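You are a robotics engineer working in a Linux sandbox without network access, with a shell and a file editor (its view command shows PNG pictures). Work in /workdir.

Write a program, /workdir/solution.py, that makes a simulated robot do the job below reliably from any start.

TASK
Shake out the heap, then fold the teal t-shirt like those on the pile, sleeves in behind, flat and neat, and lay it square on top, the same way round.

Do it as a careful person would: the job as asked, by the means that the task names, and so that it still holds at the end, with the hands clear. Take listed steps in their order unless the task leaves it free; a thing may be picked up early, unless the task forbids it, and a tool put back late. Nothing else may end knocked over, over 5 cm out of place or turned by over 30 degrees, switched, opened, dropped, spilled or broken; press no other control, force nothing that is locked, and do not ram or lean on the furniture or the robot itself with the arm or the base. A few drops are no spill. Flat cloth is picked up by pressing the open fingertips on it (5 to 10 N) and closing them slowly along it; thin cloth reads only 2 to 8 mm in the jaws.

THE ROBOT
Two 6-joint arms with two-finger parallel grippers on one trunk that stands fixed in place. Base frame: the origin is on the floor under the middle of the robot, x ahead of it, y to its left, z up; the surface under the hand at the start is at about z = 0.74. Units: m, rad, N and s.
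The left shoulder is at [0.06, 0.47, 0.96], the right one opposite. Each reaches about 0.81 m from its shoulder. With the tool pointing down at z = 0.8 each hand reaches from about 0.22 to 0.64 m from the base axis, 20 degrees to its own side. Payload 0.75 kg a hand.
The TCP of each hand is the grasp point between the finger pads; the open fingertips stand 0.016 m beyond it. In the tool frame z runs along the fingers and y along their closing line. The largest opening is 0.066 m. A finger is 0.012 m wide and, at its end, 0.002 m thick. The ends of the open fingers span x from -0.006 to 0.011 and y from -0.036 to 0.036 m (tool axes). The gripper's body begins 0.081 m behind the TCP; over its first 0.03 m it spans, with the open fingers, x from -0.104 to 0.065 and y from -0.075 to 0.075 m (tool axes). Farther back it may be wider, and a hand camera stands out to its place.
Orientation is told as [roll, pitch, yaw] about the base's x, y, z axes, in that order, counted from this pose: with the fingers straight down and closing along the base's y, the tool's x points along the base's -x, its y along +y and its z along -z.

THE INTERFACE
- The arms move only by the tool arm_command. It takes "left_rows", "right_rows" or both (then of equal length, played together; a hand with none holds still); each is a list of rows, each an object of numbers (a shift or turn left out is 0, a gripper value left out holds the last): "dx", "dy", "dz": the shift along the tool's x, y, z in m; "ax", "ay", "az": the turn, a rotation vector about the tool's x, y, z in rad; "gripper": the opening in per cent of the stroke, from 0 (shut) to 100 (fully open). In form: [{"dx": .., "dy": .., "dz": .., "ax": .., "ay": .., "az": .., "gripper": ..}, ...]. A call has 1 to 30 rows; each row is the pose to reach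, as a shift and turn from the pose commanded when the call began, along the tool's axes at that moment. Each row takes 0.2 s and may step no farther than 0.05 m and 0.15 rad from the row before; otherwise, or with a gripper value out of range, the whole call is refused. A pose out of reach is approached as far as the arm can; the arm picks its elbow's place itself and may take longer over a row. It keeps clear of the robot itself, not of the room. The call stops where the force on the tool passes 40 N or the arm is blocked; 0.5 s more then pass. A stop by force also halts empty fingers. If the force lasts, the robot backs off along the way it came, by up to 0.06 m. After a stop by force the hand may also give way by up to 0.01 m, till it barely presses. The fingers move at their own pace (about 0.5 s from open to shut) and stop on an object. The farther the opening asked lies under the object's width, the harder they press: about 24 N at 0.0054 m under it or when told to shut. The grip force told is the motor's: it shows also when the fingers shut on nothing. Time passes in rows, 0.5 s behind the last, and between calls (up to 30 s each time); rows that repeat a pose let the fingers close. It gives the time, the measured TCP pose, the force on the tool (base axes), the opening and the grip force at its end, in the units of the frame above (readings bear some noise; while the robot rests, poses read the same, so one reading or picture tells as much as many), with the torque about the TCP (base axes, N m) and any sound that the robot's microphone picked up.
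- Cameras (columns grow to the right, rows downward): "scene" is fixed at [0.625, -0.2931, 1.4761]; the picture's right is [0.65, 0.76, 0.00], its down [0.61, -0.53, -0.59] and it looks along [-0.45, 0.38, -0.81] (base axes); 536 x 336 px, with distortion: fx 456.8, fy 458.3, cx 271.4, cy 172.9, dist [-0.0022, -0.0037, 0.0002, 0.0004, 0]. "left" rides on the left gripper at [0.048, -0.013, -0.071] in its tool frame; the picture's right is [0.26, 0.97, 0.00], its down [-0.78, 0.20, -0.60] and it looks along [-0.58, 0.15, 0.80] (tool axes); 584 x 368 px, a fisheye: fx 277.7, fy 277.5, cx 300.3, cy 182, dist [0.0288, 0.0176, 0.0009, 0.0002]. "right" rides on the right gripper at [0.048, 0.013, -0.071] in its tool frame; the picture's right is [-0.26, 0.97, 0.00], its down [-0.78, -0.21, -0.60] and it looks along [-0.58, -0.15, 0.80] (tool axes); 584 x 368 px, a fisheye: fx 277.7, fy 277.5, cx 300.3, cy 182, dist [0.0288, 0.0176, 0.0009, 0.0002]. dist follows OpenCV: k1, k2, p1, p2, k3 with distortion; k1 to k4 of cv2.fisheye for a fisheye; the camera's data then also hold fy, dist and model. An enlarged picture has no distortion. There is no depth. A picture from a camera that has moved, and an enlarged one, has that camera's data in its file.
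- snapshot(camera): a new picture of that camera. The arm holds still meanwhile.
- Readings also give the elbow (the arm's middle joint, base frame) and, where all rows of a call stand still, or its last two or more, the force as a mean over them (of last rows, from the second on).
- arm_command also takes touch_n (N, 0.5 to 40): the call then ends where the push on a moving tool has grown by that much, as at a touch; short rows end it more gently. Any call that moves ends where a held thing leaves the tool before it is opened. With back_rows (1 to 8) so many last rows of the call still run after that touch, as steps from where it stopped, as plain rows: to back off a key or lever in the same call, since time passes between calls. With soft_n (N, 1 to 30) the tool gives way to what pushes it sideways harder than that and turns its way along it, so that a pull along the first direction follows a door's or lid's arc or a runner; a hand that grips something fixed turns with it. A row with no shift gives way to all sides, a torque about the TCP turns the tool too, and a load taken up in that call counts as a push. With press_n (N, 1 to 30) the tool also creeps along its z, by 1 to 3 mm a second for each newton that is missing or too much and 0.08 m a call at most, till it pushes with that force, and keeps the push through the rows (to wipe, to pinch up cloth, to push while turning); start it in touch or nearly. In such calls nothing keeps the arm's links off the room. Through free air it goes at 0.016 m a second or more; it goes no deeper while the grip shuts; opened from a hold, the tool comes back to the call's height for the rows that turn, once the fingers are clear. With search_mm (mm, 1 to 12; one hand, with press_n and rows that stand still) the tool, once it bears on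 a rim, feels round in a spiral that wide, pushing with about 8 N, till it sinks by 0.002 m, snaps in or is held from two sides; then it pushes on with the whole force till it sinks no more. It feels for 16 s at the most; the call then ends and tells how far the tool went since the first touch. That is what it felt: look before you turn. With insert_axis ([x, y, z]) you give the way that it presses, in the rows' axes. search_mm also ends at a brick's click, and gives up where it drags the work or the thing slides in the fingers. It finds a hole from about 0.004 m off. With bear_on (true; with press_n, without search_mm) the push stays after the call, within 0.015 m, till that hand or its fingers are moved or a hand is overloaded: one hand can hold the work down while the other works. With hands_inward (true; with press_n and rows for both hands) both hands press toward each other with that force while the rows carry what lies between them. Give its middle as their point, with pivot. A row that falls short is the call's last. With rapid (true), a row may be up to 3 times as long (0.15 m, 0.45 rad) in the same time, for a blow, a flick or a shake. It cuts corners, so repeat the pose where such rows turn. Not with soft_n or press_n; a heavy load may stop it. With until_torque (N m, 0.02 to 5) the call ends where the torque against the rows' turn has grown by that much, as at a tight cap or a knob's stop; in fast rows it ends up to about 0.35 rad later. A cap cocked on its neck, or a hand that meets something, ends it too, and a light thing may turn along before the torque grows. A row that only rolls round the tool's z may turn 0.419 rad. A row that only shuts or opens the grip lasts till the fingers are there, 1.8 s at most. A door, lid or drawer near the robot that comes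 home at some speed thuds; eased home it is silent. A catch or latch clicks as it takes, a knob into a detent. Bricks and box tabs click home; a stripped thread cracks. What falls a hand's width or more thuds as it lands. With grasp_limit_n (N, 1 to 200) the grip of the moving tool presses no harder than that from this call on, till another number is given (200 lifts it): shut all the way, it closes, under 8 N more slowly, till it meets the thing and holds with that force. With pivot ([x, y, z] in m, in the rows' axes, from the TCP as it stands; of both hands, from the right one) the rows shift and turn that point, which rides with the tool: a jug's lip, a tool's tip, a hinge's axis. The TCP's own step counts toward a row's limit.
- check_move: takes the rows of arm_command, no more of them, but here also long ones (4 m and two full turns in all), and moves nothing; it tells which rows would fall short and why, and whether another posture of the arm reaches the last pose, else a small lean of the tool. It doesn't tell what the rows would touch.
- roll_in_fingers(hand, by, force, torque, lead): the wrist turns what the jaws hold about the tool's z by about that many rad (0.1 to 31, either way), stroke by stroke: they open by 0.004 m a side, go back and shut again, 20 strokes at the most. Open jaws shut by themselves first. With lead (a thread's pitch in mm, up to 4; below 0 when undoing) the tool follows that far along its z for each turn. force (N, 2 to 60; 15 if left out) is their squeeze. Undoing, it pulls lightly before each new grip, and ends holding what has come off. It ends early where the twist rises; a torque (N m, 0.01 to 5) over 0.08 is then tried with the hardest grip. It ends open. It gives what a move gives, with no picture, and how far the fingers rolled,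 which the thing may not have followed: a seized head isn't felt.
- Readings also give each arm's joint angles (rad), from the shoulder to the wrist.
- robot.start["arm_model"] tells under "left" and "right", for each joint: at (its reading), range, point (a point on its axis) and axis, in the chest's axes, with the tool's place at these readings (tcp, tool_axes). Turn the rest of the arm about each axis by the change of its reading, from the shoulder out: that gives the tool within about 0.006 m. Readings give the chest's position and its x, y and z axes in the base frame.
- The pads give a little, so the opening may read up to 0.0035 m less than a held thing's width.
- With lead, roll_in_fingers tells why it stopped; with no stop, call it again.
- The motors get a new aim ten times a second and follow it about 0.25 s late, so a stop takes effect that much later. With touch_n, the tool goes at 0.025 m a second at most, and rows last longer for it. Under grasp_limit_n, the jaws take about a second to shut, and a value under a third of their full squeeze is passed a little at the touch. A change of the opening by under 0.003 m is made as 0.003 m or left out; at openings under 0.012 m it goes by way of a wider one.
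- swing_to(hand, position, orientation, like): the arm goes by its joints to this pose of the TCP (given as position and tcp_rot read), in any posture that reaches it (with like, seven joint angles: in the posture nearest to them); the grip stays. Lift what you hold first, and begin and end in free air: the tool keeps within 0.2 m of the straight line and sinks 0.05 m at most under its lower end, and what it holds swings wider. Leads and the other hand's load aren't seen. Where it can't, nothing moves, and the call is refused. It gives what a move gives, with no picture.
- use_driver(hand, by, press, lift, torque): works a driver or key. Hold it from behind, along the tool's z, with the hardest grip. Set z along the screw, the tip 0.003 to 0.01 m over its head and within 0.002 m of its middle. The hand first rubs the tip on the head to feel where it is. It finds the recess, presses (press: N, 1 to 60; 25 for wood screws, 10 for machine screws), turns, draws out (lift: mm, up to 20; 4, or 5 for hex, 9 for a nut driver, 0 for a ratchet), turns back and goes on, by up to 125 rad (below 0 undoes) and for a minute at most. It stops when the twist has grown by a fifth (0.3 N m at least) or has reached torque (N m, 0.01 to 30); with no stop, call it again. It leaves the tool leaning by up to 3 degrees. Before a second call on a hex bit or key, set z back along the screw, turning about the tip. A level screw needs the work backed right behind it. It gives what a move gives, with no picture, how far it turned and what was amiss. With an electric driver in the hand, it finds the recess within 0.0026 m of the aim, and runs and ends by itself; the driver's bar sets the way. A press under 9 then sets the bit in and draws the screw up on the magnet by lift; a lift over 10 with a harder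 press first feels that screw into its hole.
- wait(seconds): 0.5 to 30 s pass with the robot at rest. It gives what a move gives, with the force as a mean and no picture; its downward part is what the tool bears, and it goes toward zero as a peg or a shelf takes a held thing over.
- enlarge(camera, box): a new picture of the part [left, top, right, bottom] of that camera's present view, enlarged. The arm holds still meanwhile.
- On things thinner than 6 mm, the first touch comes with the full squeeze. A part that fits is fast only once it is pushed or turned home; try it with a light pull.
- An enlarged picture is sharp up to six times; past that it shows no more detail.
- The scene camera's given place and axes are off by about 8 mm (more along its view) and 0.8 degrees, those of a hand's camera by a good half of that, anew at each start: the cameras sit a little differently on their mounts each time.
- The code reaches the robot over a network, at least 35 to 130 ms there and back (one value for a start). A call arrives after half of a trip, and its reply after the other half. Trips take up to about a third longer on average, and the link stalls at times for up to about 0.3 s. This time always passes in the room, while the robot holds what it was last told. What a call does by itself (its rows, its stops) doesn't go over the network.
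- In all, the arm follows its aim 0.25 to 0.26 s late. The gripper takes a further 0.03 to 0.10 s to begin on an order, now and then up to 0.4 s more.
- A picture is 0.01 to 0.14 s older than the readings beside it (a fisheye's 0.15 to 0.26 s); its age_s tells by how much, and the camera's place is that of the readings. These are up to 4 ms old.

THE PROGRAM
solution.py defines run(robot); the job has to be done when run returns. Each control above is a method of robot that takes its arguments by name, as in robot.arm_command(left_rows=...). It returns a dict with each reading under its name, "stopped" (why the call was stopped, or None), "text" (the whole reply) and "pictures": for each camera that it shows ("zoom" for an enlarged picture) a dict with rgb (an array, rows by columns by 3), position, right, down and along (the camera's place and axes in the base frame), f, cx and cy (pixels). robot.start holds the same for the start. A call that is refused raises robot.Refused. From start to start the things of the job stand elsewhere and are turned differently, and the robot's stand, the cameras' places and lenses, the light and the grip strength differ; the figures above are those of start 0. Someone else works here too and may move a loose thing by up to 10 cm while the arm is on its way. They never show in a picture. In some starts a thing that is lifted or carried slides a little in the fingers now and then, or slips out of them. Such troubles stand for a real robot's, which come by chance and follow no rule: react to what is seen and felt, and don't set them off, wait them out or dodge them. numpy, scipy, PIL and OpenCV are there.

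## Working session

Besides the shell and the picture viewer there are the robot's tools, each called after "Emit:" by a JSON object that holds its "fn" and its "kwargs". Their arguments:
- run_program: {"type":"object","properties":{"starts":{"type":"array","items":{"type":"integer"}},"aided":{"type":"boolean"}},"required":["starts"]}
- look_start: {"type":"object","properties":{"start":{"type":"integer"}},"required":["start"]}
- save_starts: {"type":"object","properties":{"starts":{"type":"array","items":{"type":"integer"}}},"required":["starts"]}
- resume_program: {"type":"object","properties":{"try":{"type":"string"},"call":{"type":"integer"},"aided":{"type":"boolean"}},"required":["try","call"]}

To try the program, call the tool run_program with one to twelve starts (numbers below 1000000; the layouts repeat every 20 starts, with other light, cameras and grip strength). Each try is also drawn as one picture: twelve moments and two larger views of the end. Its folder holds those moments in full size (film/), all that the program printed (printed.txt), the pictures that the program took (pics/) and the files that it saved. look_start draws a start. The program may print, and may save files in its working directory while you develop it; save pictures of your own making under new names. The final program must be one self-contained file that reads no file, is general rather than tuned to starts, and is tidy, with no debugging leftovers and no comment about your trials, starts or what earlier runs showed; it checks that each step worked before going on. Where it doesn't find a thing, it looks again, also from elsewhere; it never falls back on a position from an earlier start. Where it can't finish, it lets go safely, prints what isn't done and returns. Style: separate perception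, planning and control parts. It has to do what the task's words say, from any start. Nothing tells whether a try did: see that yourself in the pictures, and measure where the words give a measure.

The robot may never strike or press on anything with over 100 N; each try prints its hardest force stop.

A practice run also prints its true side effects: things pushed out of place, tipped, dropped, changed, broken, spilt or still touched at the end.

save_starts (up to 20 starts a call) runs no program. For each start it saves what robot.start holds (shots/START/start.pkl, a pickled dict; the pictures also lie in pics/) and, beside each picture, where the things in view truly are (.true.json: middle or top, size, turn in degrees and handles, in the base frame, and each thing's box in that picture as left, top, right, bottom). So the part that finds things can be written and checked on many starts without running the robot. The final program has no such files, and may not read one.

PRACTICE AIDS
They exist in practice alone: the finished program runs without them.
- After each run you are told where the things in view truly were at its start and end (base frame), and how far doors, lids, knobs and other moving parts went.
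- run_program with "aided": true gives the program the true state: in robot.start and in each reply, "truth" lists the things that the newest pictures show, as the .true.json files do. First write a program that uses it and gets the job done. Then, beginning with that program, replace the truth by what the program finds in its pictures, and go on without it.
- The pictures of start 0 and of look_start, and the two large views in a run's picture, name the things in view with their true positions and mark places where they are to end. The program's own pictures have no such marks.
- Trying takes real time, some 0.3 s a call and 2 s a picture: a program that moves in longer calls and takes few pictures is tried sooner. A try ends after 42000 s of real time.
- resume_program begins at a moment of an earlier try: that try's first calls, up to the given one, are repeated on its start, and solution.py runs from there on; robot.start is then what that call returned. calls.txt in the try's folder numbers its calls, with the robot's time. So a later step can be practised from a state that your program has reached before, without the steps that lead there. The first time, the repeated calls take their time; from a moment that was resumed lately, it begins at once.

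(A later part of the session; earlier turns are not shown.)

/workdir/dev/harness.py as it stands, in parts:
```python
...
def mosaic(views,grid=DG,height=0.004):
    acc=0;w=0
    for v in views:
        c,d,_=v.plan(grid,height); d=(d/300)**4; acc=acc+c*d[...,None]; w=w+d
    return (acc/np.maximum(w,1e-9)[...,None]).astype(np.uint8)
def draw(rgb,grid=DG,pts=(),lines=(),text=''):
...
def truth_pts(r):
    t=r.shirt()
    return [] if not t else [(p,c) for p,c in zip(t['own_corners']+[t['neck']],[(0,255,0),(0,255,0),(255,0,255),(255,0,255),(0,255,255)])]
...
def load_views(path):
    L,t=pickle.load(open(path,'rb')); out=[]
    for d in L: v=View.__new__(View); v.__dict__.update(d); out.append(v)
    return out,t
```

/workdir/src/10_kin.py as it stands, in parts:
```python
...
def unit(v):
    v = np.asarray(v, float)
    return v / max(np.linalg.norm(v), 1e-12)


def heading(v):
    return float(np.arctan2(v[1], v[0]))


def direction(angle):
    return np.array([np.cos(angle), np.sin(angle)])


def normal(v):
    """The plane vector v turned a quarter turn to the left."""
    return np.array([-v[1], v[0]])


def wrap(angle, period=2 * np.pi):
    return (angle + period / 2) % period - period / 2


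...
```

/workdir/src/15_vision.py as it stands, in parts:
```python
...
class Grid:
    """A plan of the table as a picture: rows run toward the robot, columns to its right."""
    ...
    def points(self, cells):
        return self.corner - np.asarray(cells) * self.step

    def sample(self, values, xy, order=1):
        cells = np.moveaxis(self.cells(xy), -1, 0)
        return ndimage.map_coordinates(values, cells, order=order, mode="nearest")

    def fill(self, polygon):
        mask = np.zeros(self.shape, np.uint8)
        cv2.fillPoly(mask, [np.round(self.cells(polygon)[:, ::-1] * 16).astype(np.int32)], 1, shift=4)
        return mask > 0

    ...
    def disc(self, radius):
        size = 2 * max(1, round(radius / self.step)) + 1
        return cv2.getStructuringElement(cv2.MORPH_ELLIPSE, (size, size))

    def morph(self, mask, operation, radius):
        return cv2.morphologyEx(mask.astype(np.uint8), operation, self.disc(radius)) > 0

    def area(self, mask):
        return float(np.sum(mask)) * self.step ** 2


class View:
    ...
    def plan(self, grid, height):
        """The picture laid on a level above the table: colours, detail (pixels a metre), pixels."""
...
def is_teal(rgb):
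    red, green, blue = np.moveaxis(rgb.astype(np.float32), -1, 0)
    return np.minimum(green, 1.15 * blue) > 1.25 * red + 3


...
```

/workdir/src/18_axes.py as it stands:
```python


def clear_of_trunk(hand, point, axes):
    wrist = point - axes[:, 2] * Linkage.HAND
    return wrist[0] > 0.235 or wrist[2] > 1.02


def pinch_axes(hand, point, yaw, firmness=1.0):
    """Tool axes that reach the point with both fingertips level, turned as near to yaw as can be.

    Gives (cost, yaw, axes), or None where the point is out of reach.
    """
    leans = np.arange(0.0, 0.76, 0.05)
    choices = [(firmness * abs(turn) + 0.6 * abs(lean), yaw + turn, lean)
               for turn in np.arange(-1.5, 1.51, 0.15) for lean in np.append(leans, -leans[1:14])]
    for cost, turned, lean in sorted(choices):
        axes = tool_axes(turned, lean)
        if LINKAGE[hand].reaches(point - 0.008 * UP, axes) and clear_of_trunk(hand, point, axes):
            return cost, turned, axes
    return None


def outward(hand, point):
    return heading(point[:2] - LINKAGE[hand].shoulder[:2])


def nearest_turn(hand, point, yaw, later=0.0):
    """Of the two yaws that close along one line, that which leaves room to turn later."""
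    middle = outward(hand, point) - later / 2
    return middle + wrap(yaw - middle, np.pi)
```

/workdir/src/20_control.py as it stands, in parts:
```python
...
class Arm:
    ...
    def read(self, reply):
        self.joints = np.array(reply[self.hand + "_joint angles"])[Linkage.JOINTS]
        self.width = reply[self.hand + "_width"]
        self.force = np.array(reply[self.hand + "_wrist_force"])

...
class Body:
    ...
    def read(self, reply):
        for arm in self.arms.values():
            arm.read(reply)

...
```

View /workdir/m.png

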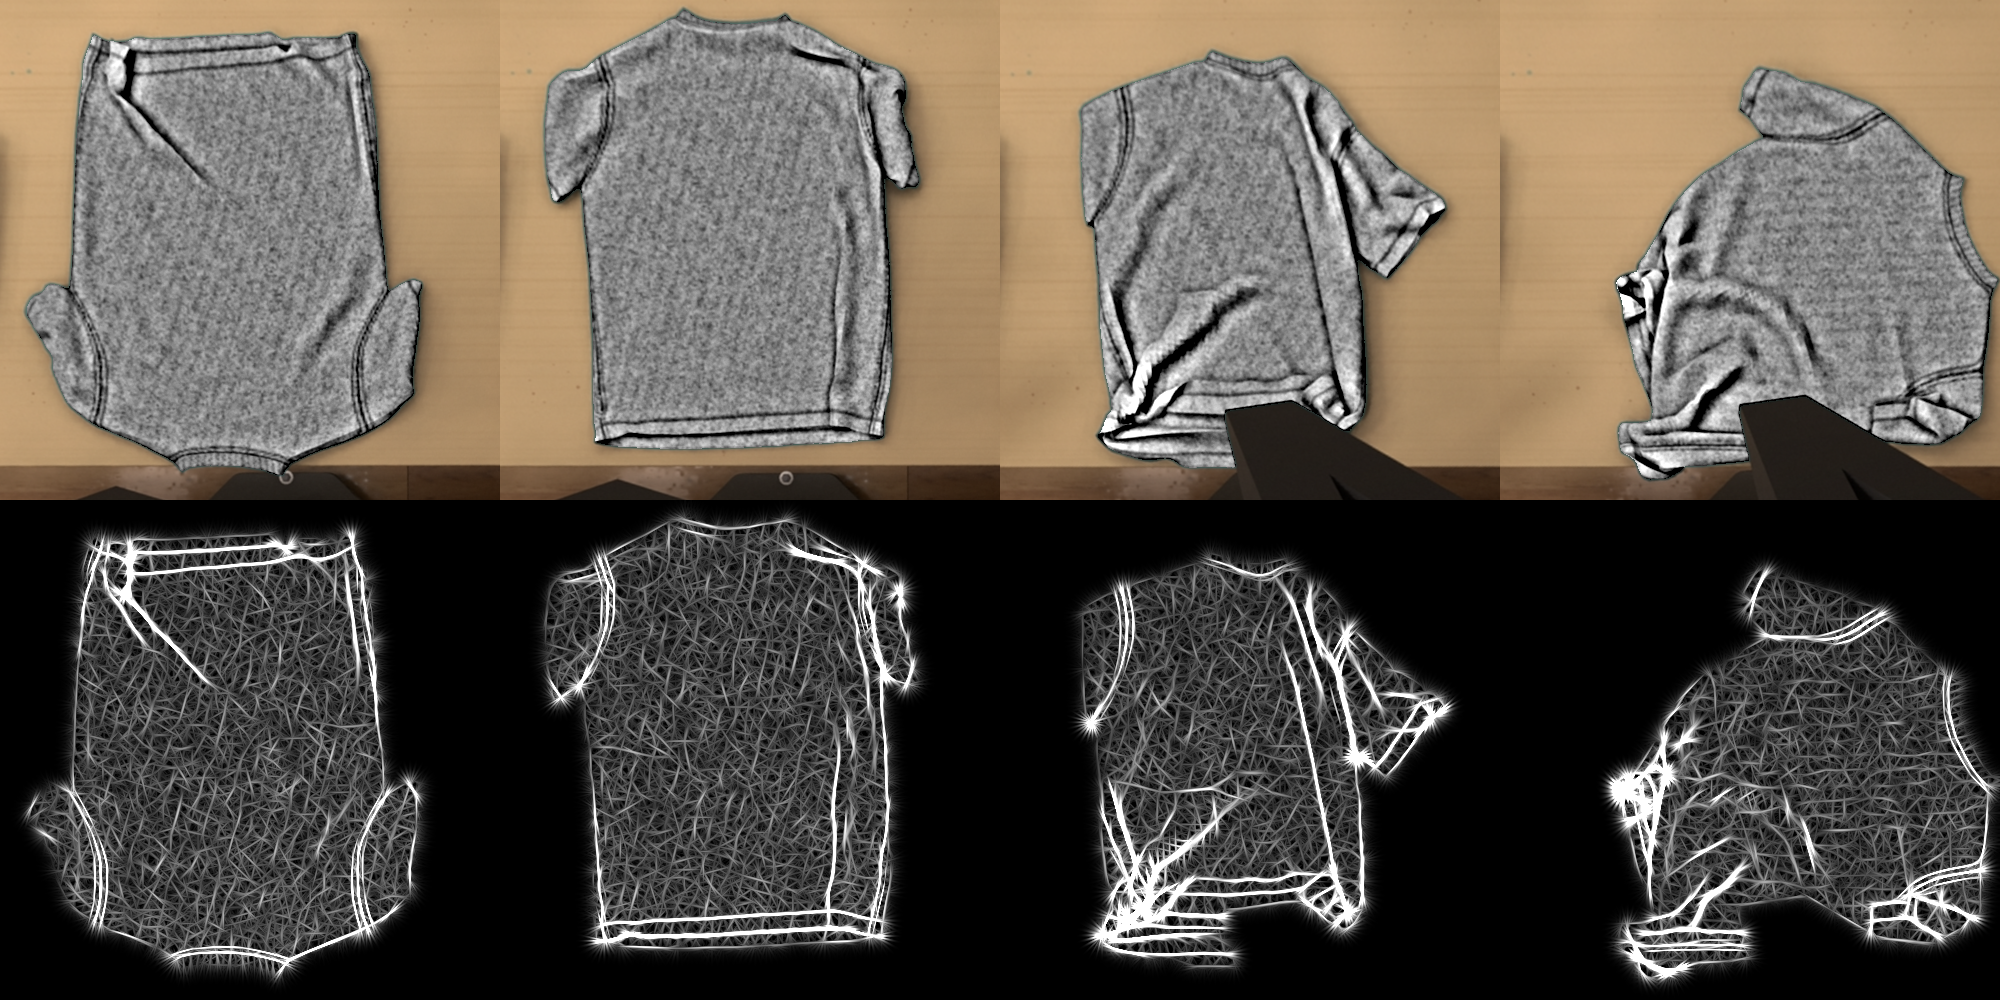

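```bash
cd /workdir; mkdir -p old && cp -r src dev old/ && git init -q . 2>/dev/null; printf 'runs\nshots\nold\n*.png\n__pycache__\npics\nstart0\n' > .gitignore; git add -A >/dev/null 2>&1; git commit -qm "experiments" 2>&1 | tail -1
rm src/18_axes.py; mv src/20_control.py src/40_control.py; rm src/30_look.py
cat > src/20_shirt.py <<'E'


# ======================================================================================
# Perception: the pile and the shirt
# ======================================================================================

TABLE = Grid((0.15, 0.95), (-0.68, 0.56), 0.002)


class Frame:
    """A place on the table with a heading. Its coordinates run ahead and to the left."""

    def __init__(self, origin, angle):
        self.origin, self.angle = np.array(origin, float), float(wrap(angle))
        self.axes = np.array([direction(angle), normal(direction(angle))])

    def world(self, local):
        return self.origin + np.asarray(local, float) @ self.axes

    def local(self, world):
        return (np.asarray(world, float) - self.origin) @ self.axes.T


class Block(Frame):
    """A folded shirt or a pile of them, heading the way of its collar."""

    def __init__(self, origin, angle, length, width, height=0.0):
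        super().__init__(origin, angle)
        self.length, self.width, self.height = length, width, height

    def corners(self, margin=0.0):
        half = np.array([self.length, self.width]) / 2 + margin
        return self.world(half * [[1, 1], [1, -1], [-1, -1], [-1, 1]])

    def clearance(self, points):
        """How far the points lie outside the edges; negative inside."""
        beyond = np.abs(self.local(points)) - np.array([self.length, self.width]) / 2
        return np.linalg.norm(np.maximum(beyond, 0), axis=-1) + np.minimum(beyond.max(-1), 0)


def resample(polyline, step):
    run = np.append(0, np.cumsum(np.linalg.norm(np.diff(polyline, axis=0), axis=1)))
    return np.stack([np.interp(np.arange(0, run[-1], step), run, column) for column in polyline.T], 1)


def teal_cells(views, grid, height):
    """The cells that are teal in every view that sees them, on a level above the table."""
    teal, seen = np.ones(grid.shape, bool), np.zeros(grid.shape, bool)
    for view in views:
        colours, detail, _ = view.plan(grid, height)
        teal &= is_teal(cv2.GaussianBlur(colours, (0, 0), 1)) | (detail <= 0)
        seen |= detail > 0
    return teal & seen


def regions(grid, cells, smallest=0.008):
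    """The connected regions of some size, with their holes filled, the largest first."""
    solid = grid.morph(ndimage.binary_fill_holes(grid.morph(cells, cv2.MORPH_CLOSE, 0.002)), cv2.MORPH_OPEN, 0.005)
    labels, count = ndimage.label(solid)
    found = [labels == label for label in range(1, count + 1)]
    return sorted((region for region in found if grid.area(region) > smallest), key=lambda r: -r.sum())


class Cloth:
    """A region of teal cloth with its outline, which runs anticlockwise, and its print."""

    STEP = 0.002

    def __init__(self, grid, region, teal):
        self.grid, self.region = grid, region
        self.area, self.centre = grid.area(region), grid.xy[region].mean(0)
        rough = ndimage.gaussian_filter1d(grid.outline(region), 0.002 / grid.step, axis=0, mode="wrap")
        if cv2.contourArea(rough.astype(np.float32), oriented=True) < 0:
            rough = rough[::-1]
        self.outline = resample(np.vstack([rough, rough[:1]]), self.STEP)
        self.depth = grid.step * (ndimage.distance_transform_edt(region) - ndimage.distance_transform_edt(~region))
        self.printed = grid.xy[grid.morph(~teal & (self.depth > 0.006), cv2.MORPH_OPEN, 0.003)]
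        self.print_area = len(self.printed) * grid.step ** 2

    def extreme(self, way):
        return self.outline[np.argmax(self.outline @ way)]

    def farthest_from(self, point):
        return self.outline[np.argmax(np.linalg.norm(self.outline - point, axis=1))]

    def inset(self, point, distance):
        """The point moved from the outline into the cloth around it."""
        cells = self.grid.xy[self.region]
        near = cells[np.linalg.norm(cells - point, axis=1) < 0.04]
        return point + distance * unit(near.mean(0) - point)

    def as_block(self, collar_way):
        """The rectangle that the outline follows, heading as near to collar_way as it can."""
        centre, size, degrees = cv2.minAreaRect(self.outline.astype(np.float32) * 1000)
        angle = heading(collar_way) + wrap(np.radians(degrees) - heading(collar_way), np.pi / 2)
        start = [*np.array(centre) / 1000, angle, *np.ptp(Frame((0, 0), angle).local(self.outline), axis=0)]
        fit = least_squares(lambda v: Block(v[:2], *v[2:]).clearance(self.outline), start,
                            loss="cauchy", f_scale=0.005).x
        return Block(fit[:2], *fit[2:])


def height_of(views, point):
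    """The height above the table at which two views agree on the markings about the point."""
    grid = Grid(point[0] + np.array([-0.05, 0.05]), point[1] + np.array([-0.05, 0.05]), 0.002)
    heights = np.arange(0.0, 0.13, 0.002)
    return float(heights[np.argmax([
        cv2.matchTemplate(*(view.plan(grid, height)[0] for view in views[:2]), cv2.TM_CCOEFF_NORMED)[0, 0]
        for height in heights])])


def find_pile(views, known=None):
    """The pile of folded shirts where it lies free, else None; with known, the one like it."""
    teal = teal_cells(views, TABLE, known.height if known else 0.03)
    found = []
    for region in regions(TABLE, teal, 0.02):
        cloth = Cloth(TABLE, region, teal)
        if cloth.print_area < 0.0008:
            continue
        pile = cloth.as_block(cloth.centre - cloth.printed.mean(0))
        misfit = np.percentile(np.abs(pile.clearance(cloth.outline)), 90)
        if known is None and misfit < 0.012:
            pile.height = height_of(views, cloth.printed.mean(0))
            found.append((misfit, pile))
        elif misfit < 0.012 and max(abs(pile.length - known.length), abs(pile.width - known.width)) < 0.015:
            pile.height = known.height
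            found.append((np.linalg.norm(pile.origin - known.origin), pile))
    score, pile = min(found, key=lambda item: item[0], default=(np.inf, None))
    return pile if score < 0.15 else None


def find_cloth(views, grid, pile, height=0.004):
    """The largest region of teal cloth beside the pile, or None."""
    teal = teal_cells(views, grid, height)
    found = regions(grid, teal & ~grid.fill(pile.corners(0.014)))
    return Cloth(grid, found[0], teal) if found else None


# The flat shirt, from the middle between the collar's peaks: ahead is where the collar points.
NECKLINE = np.array([[-0.008, 0.0], [-0.007, 0.025], [-0.003, 0.044], [0.0, 0.052], [-0.016, 0.064]])
SHOULDER = np.array([[-0.016, 0.064], [-0.046, 0.132]])
ARMHOLE = np.array([[-0.052, 0.132], [-0.085, 0.128], [-0.122, 0.131], [-0.157, 0.142]])
BACK_COLLAR = np.array([[-0.022, 0.0], [-0.021, 0.025], [-0.017, 0.045]])
FRONT_COLLAR = np.array([[-0.062, 0.0], [-0.058, 0.022], [-0.047, 0.042], [-0.03, 0.055]])
SIDE = np.array([[-0.22, 0.153], [-0.425, 0.145]])
HEM = np.array([[-0.43, 0.0], [-0.43, 0.135]])
CHEST = np.array([-0.16, 0.0])
SIDES = (1, -1)


def on_side(part, side):
    return np.asarray(part) * [1, side]


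def both_sides(part, step):
    return np.vstack([resample(on_side(part, side), step) for side in SIDES])


class Stitching:
    """How much each spot of the cloth looks like a seam, for each way that it may run."""

    WAYS = 12

    def __init__(self, views, cloth):
        self.grid = cloth.grid
        inner = (cloth.depth > 0.003).astype(np.float32)
        rows, columns = self.grid.step * np.mgrid[-22:23, -22:23]
        strength = np.zeros((self.WAYS, *self.grid.shape), np.float32)
        for view in views:
            colours, detail, _ = view.plan(self.grid, 0.005)
            valid = inner * cv2.erode((is_teal(colours) & (detail > 0)).astype(np.uint8), np.ones((5, 5), np.uint8))
            if valid.sum() < 1000:
                continue
            shade = np.log(colours[..., 1:].sum(-1, dtype=np.float32) + 8)
            mean = cv2.GaussianBlur(shade * valid, (0, 0), 2.5) / (cv2.GaussianBlur(valid, (0, 0), 2.5) + 1e-3)
            relief = np.clip(shade - mean, -0.05, 0.05) * valid
            waves = []
            for way in map(direction, np.arange(self.WAYS) * np.pi / self.WAYS):
                along, across = rows * way[0] + columns * way[1], columns * way[0] - rows * way[1]
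                kernel = np.exp(-(along / 0.011) ** 2 - (across / 0.006) ** 2 + 2j * np.pi * across / 0.0055)
                waves.append(np.hypot(*(cv2.filter2D(relief, -1, part) for part in (kernel.real, kernel.imag))))
            strength = np.maximum(strength, waves / np.median(np.array(waves)[:, valid > 0]))
        self.seam = np.array([cv2.dilate(np.clip((s - 3) / 3, 0, 1), self.grid.disc(0.005)) for s in strength])

    def along(self, curves):
        """The share of each curve (its points along the last axis but one) that follows a seam."""
        steps = np.gradient(curves, axis=-2)
        ways = np.round(np.arctan2(steps[..., 1], steps[..., 0]) * self.WAYS / np.pi).astype(int) % self.WAYS
        cells = np.clip(np.round(self.grid.cells(curves)).astype(int), 0, np.array(self.grid.shape) - 1)
        return self.seam[ways, cells[..., 0], cells[..., 1]].mean(-1)


def fit_pattern(pattern, pieces):
    """Lays the pattern on each piece: a function that carries other points along, turns, misfits."""
    model, data = pattern @ [1, 1j], pieces @ [1, 1j]
    middle, middles = model.mean(), data.mean(1, keepdims=True)
    turns = np.exp(1j * np.angle((data - middles) @ np.conj(model - middle)))[:, None]

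    def carry(points):
        moved = middles + turns * (points @ [1, 1j] - middle)
        return np.stack([moved.real, moved.imag], -1)

    return carry, np.angle(turns[:, 0]), np.sqrt(np.mean(np.sum((carry(pattern) - pieces) ** 2, -1), 1))


class Yoke(Frame):
    """The stretch of the outline that looks most like the collar between both shoulders."""

    def __init__(self, cloth, stitching):
        outline, count = cloth.outline, len(cloth.outline)
        half = resample(np.vstack([NECKLINE, SHOULDER[1:]]), cloth.STEP)

        def fit(indices):
            pattern = half[np.abs(indices)] * np.stack([np.ones(len(indices)), np.sign(indices)], 1)
            return fit_pattern(pattern, outline[(np.arange(count)[:, None] + indices) % count])

        carry, angles, misfit = fit(np.arange(-40, 41))
        back, front = (np.mean([stitching.along(carry(resample(on_side(collar, side), 0.004))) for side in SIDES], 0)
                       for collar in (BACK_COLLAR, FRONT_COLLAR))
        terms = {"neck": np.clip(1.5 - misfit / 0.004, -1, 1), "collar": np.maximum(back, front)}
        for side in SIDES:
            carry_side, side_angles, side_misfit = fit(side * np.arange(34, len(half)))
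            armhole = resample(on_side(ARMHOLE, side), 0.004)
            terms["armhole", side] = np.max([stitching.along(carry_side(armhole + [0, shift] + np.outer(
                armhole[:, 0] - armhole[0, 0], [0, slant]))) for shift in (-0.016, -0.008, 0, 0.008)
                for slant in (-0.3, -0.15, 0, 0.15, 0.3)], 0)
            terms["shoulder", side] = -np.clip((wrap(side_angles - angles) / 0.7) ** 2
                                               + (side_misfit / 0.008) ** 2, 0, 0.7)
        scores = sum(terms.values())
        best = int(np.argmax(scores))
        super().__init__(carry(np.zeros((1, 2)))[best, 0], angles[best])
        self.score, self.scores, self.terms = float(scores[best]), scores, {k: v[best] for k, v in terms.items()}
        self.front_collar, self.back_collar = front[best], back[best]
        self.shoulders = [cloth.inset(outline[(best + side * 68) % count], 0.016) for side in SIDES]


class Flat(Frame):
    """The flat shirt's pattern laid over the cloth, and how well each of its edges is met."""

    PARTS = {"shoulders": np.vstack([NECKLINE, SHOULDER[1:]]), "sides": SIDE, "hem": HEM}

    def __init__(self, cloth, stitching):
        parts = {name: both_sides(part, 0.01) for name, part in self.PARTS.items()}
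        pattern = np.vstack(list(parts.values()))

        def gaps(values, points=pattern):
            return cloth.grid.sample(cloth.depth, Frame(values[:2], values[2]).world(points))

        def seams(values):
            frame = Frame(values[:2], values[2])
            return np.mean([max(stitching.along(frame.world(resample(on_side(ARMHOLE, side), 0.004) + [0, shift]))
                                for shift in (-0.016, -0.008, 0, 0.008, 0.016)) for side in SIDES])

        fits = [least_squares(gaps, [*cloth.centre + 0.21 * direction(angle), angle], loss="cauchy", f_scale=0.008,
                              x_scale=[1, 1, 5], max_nfev=25).x for angle in np.arange(12) * np.pi / 6]
        best = max(fits, key=lambda v: np.mean(1 / (1 + (gaps(v) / 0.01) ** 2)) + 0.3 * seams(v))
        super().__init__(best[:2], best[2])
        self.met = {name: float(np.mean(np.abs(gaps(best, points)) < 0.015)) for name, points in parts.items()}
        self.seams = float(seams(best))
        corners = [cloth.extreme(self.axes.T @ [-1, side]) for side in SIDES]
        self.hem_width = float(np.linalg.norm(corners[0] - corners[1]))
        self.hem = [corner + self.axes.T @ [0.016, -0.02 * side] for corner, side in zip(corners, SIDES)]
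        self.shoulders = [cloth.inset(cloth.outline[np.argmin(np.linalg.norm(
            cloth.outline - self.world([-0.04, 0.124 * side]), axis=1))], 0.016) for side in SIDES]


def print_on_chest(cloth, frame):
    """The area of print that shows where the frame puts the chest."""
    near = np.linalg.norm(cloth.printed - frame.world(CHEST), axis=1) < 0.08
    return float(np.sum(near)) * cloth.grid.step ** 2
E
cat > dev/ld.py <<'E'
import sys,glob
src=''.join(open(f).read() for f in sorted(glob.glob('/workdir/src/[0-9]*.py')))+open('/workdir/dev/harness.py').read()
exec(compile(src,'all','exec'))
E
cat >> dev/harness.py <<'E'
def enhance(rgb,s=12,k=5):
    g=np.log(rgb[...,1].astype(np.float32)+rgb[...,2]+8); m=is_teal(rgb).astype(np.float32)
    mean=cv2.GaussianBlur(g*m,(0,0),s)/(cv2.GaussianBlur(m,(0,0),s)+1e-3)
    e=np.clip(128+255*k*(g-mean)*0.5,0,255).astype(np.uint8)
    return np.where(m[...,None]>0,e[...,None],rgb)
E
cat > /tmp/a.py <<'E'
exec(open('/workdir/dev/ld.py').read())
for s in (5,7,10,16):
    V,t=load_views(glob.glob(f'runs/006_start{s}/views_042*')[0]); t0=time.time(); p=find_pile(V); p2=find_pile(V,p)
    print(s,[(q.origin,round(np.degrees(q.angle),1),round(q.length,3),round(q.width,3),q.height) for q in (p,p2)],[(x['centre'],x['yaw']+90) for x in t if x['name'].startswith('fold')][0],time.time()-t0)
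V,t=load_views(glob.glob(f'runs/025_start5/views_188*')[0]); pile=find_pile(V); q=find_pile(V,pile); print(q.origin,np.degrees(q.angle),q.length,q.width,q.height)
out=[]
for f in ['runs/025_start5/views_192*','runs/024_start5/views_172*','runs/023_start5/views_153*','runs/010_start5/views_138*','runs/009_start5/views_119*','runs/007_start5/views_092*']:
    Z,t=load_views(glob.glob(f)[0]); g=Grid((0.19,0.72),(-0.35,0.18),0.001); t0=time.time()
    c=find_cloth(Z,g,pile); t1=time.time(); S=Stitching(Z,c); t2=time.time(); Y=Yoke(c,S); t3=time.time(); F=Flat(c,S)
    far=np.linalg.norm(c.outline-Y.origin,axis=1)>0.04
    print(f[5:8],round(c.area,3),'yoke',round(Y.score,2),'2nd',round(Y.scores[far].max(),2),np.array(list(Y.terms.values())),'flat',F.met,round(F.seams,2),round(F.hem_width,3),np.diff([t0,t1,t2,t3,time.time()]))
    im=mosaic(Z,g); im[...,0]=np.clip(im[...,0]+150*S.seam.max(0),0,255)
    L=[(F.world(on_side(p,s)),(255,255,255)) for s in SIDES for p in (NECKLINE,SHOULDER,ARMHOLE,SIDE,HEM)]
    out.append(draw(im,g,[(p,(0,0,255)) for p in Y.shoulders+[Y.origin]]+[(p,(0,255,0)) for p in F.hem+F.shoulders],L))
cv2.imwrite('m.png',np.vstack([np.hstack(out[:3]),np.hstack(out[3:])]))
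E
python3 /tmp/a.py
```

```text
bash: line 235: git: command not foundTraceback (most recent call last):
  File "/tmp/a.py", line 4, in <module>
    print(s,[(q.origin,round(np.degrees(q.angle),1),round(q.length,3),round(q.width,3),q.height) for q in (p,p2)],[(x['centre'],x['yaw']+90) for x in t if x['name'].startswith('fold')][0],time.time()-t0)
                                                                                                                  ~~~~~~~~~~~~~~~~~~~~~~~~~~~~~~~~~~~~~~~~~~~~~~~~~~~~~~~~~~~~~~~~~~~~~~^^^
IndexError: list index out of range
```

View /workdir/m.png

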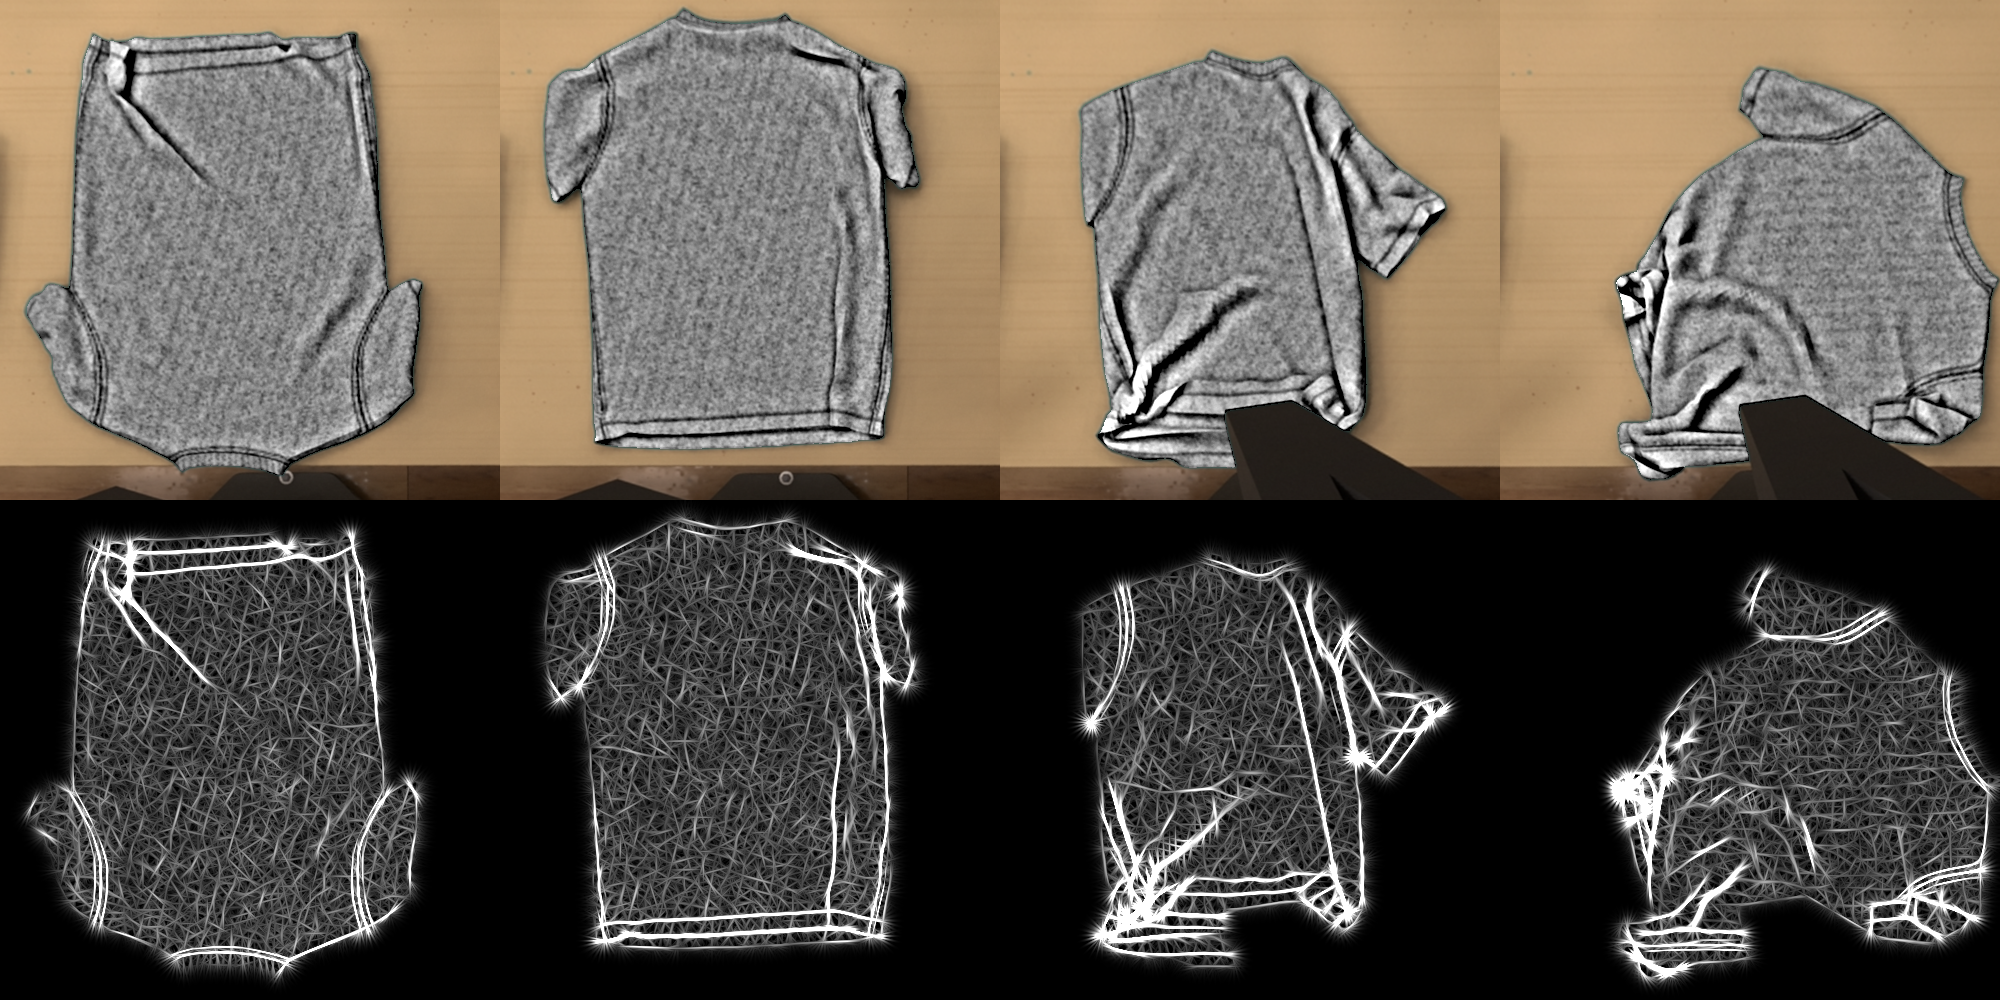

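```bash
cd /workdir; rm -f .gitignore; sed -i "s/,\[(x\['centre'\],x\['yaw'\]+90) for x in t if x\['name'\].startswith('fold')\]\[0\]//" /tmp/a.py; rm m.png; python3 /tmp/a.py
```

```text
5 [(array([0.467, 0.279]), np.float64(-4.4), np.float64(0.203), np.float64(0.173), 0.034), (array([0.466, 0.278]), np.float64(-4.5), np.float64(0.201), np.float64(0.172), 0.034)] 0.21419000625610352
7 [(array([0.413, 0.253]), np.float64(-10.7), np.float64(0.204), np.float64(0.175), 0.036000000000000004), (array([0.412, 0.251]), np.float64(-10.8), np.float64(0.202), np.float64(0.172), 0.036000000000000004)] 0.20340991020202637
10 [(array([0.443, 0.28 ]), np.float64(31.0), np.float64(0.204), np.float64(0.172), 0.034), (array([0.442, 0.278]), np.float64(31.2), np.float64(0.203), np.float64(0.17), 0.034)] 0.1956939697265625
16 [(array([0.419, 0.28 ]), np.float64(-21.6), np.float64(0.205), np.float64(0.174), 0.04), (array([0.417, 0.277]), np.float64(-21.4), np.float64(0.201), np.float64(0.172), 0.04)] 0.19913053512573242
[0.465 0.278] -4.270959037862712 0.2015050116112715 0.17058564188953682 0.032
025 0.131 yoke 3.75 2nd 1.23 [ 1.     1.     0.956 -0.002  0.804 -0.008] flat {'shoulders': 1.0, 'sides': 1.0, 'hem': 1.0} 0.84 0.259 [0.068 0.576 0.042 0.064]
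024 0.124 yoke 2.12 2nd 1.02 [ 0.232  0.363  0.819 -0.063  0.796 -0.024] flat {'shoulders': 0.9666666666666667, 'sides': 1.0, 'hem': 1.0} 0.7 0.279 [0.057 0.526 0.039 0.072]
023 0.118 yoke 3.64 2nd 0.39 [ 1.     0.971  0.94  -0.025  0.767 -0.016] flat {'shoulders': 1.0, 'sides': 0.9047619047619048, 'hem': 0.2857142857142857} 0.52 0.266 [0.057 0.54  0.04  0.071]
010 0.128 yoke 2.61 2nd 1.17 [ 0.667  0.457  0.807 -0.014  0.717 -0.019] flat {'shoulders': 1.0, 'sides': 1.0, 'hem': 1.0} 0.61 0.283 [0.058 0.526 0.041 0.074]
009 0.104 yoke 1.8 2nd 0.14 [ 0.405  0.427  0.905 -0.008  0.397 -0.33 ] flat {'shoulders': 0.6666666666666666, 'sides': 0.5476190476190477, 'hem': 0.21428571428571427} 0.34 0.252 [0.061 0.53  0.038 0.068]
007 0.102 yoke 2.98 2nd 0.77 [ 0.65   0.796  0.704 -0.004  0.856 -0.017] flat {'shoulders': 0.4, 'sides': 0.5714285714285714, 'hem': 0.7142857142857143} 0.0 0.311 [0.059 0.526 0.037 0.067]
```

View /workdir/m.png

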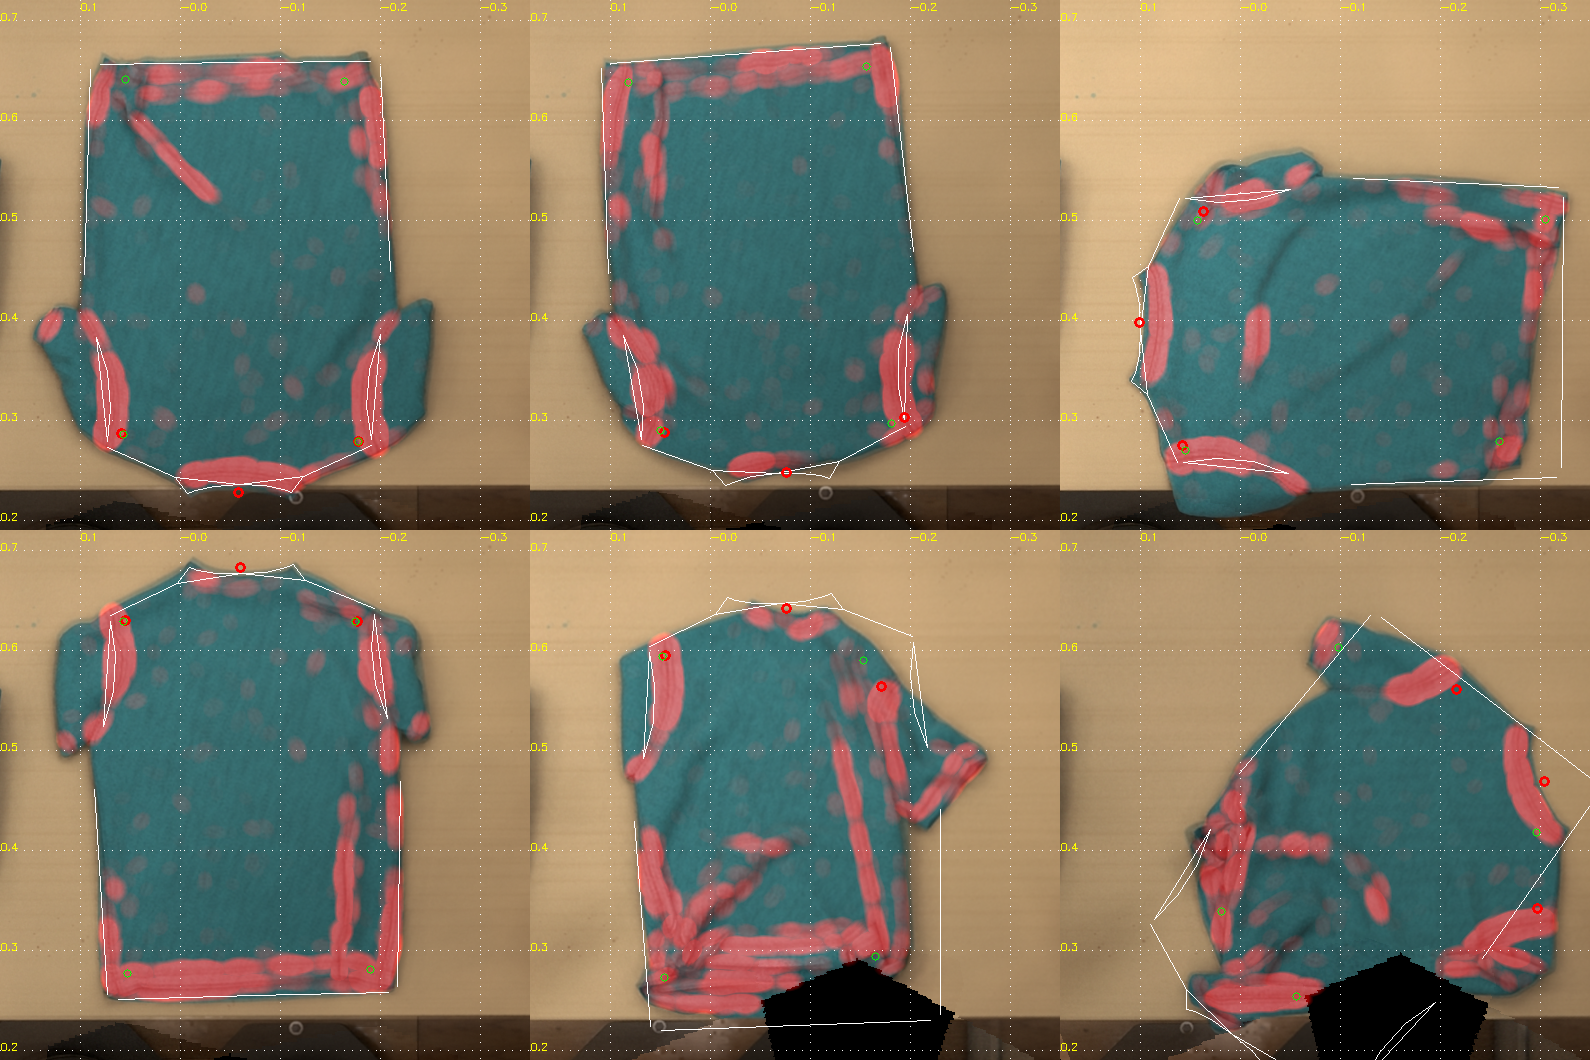

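```bash
cd /workdir; cat > /tmp/a.py <<'E'
exec(open('/workdir/dev/ld.py').read())
out=[]
for s,c,a in ((5,(0.475,0.277),-4),(10,(0.453,0.283),31)):
    V,t=load_views(glob.glob(f'runs/006_start{s}/views_042*')[0]); p=find_pile(V); p=find_pile(V,p)
    g=Grid((0.28,0.64),(0.1,0.46),0.0007)
    for v in V:
        out.append(draw(v.plan(g,0.034)[0],g,lines=[(p.corners(),(255,255,255)),(Block(c,np.radians(a),0.229,0.189).corners(),(0,0,255))]))
V,t=load_views(glob.glob(f'runs/033_start5/views_*z*')[0]); out.append(draw(V[0].plan(g,0.06)[0],g,lines=[(Block((0.475,0.277),np.radians(-4),0.229,0.189).corners(),(0,0,255)),(t[0]['corners'],(0,255,0))])); print(t[0])
V,t=load_views(glob.glob(f'runs/030_start5/views_*z*')[0]); g=Grid((0.28,0.64),(-0.24,0.12),0.0007); out.append(draw(V[1].plan(g,0.025)[0],g,truth_pts(type('a',(),{'shirt':lambda s:t[0]})()),lines=[(t[0]['corners'],(0,255,0))])); print(t[0])
cv2.imwrite('m.png',np.vstack([np.hstack(out[:3]),np.hstack(out[3:])]))
E
python3 /tmp/a.py
```

```text
{'name': 'teal t-shirt', 'centre': [0.465, 0.285, 0.798], 'corners': [[0.374, 0.194, 0.814], [0.562, 0.199, 0.795], [0.578, 0.359, 0.788], [0.395, 0.385, 0.792]], 'top_z': 0.828, 'own_corners': [[0.554, 0.328, 0.784], [0.529, 0.245, 0.785], [0.481, 0.215, 0.805], [0.449, 0.393, 0.789]], 'lies_open': 0.27, 'neck': [0.58, 0.285, 0.783]}
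{'name': 'teal t-shirt', 'centre': [0.483, -0.057, 0.756], 'corners': [[0.394, 0.035, 0.753], [0.409, -0.158, 0.775], [0.6, -0.123, 0.757], [0.58, 0.032, 0.762]], 'top_z': 0.788, 'own_corners': [[0.568, -0.005, 0.743], [0.553, -0.082, 0.745], [0.508, -0.118, 0.759], [0.453, 0.044, 0.753]], 'lies_open': 0.26, 'neck': [0.594, -0.035, 0.744]}
```

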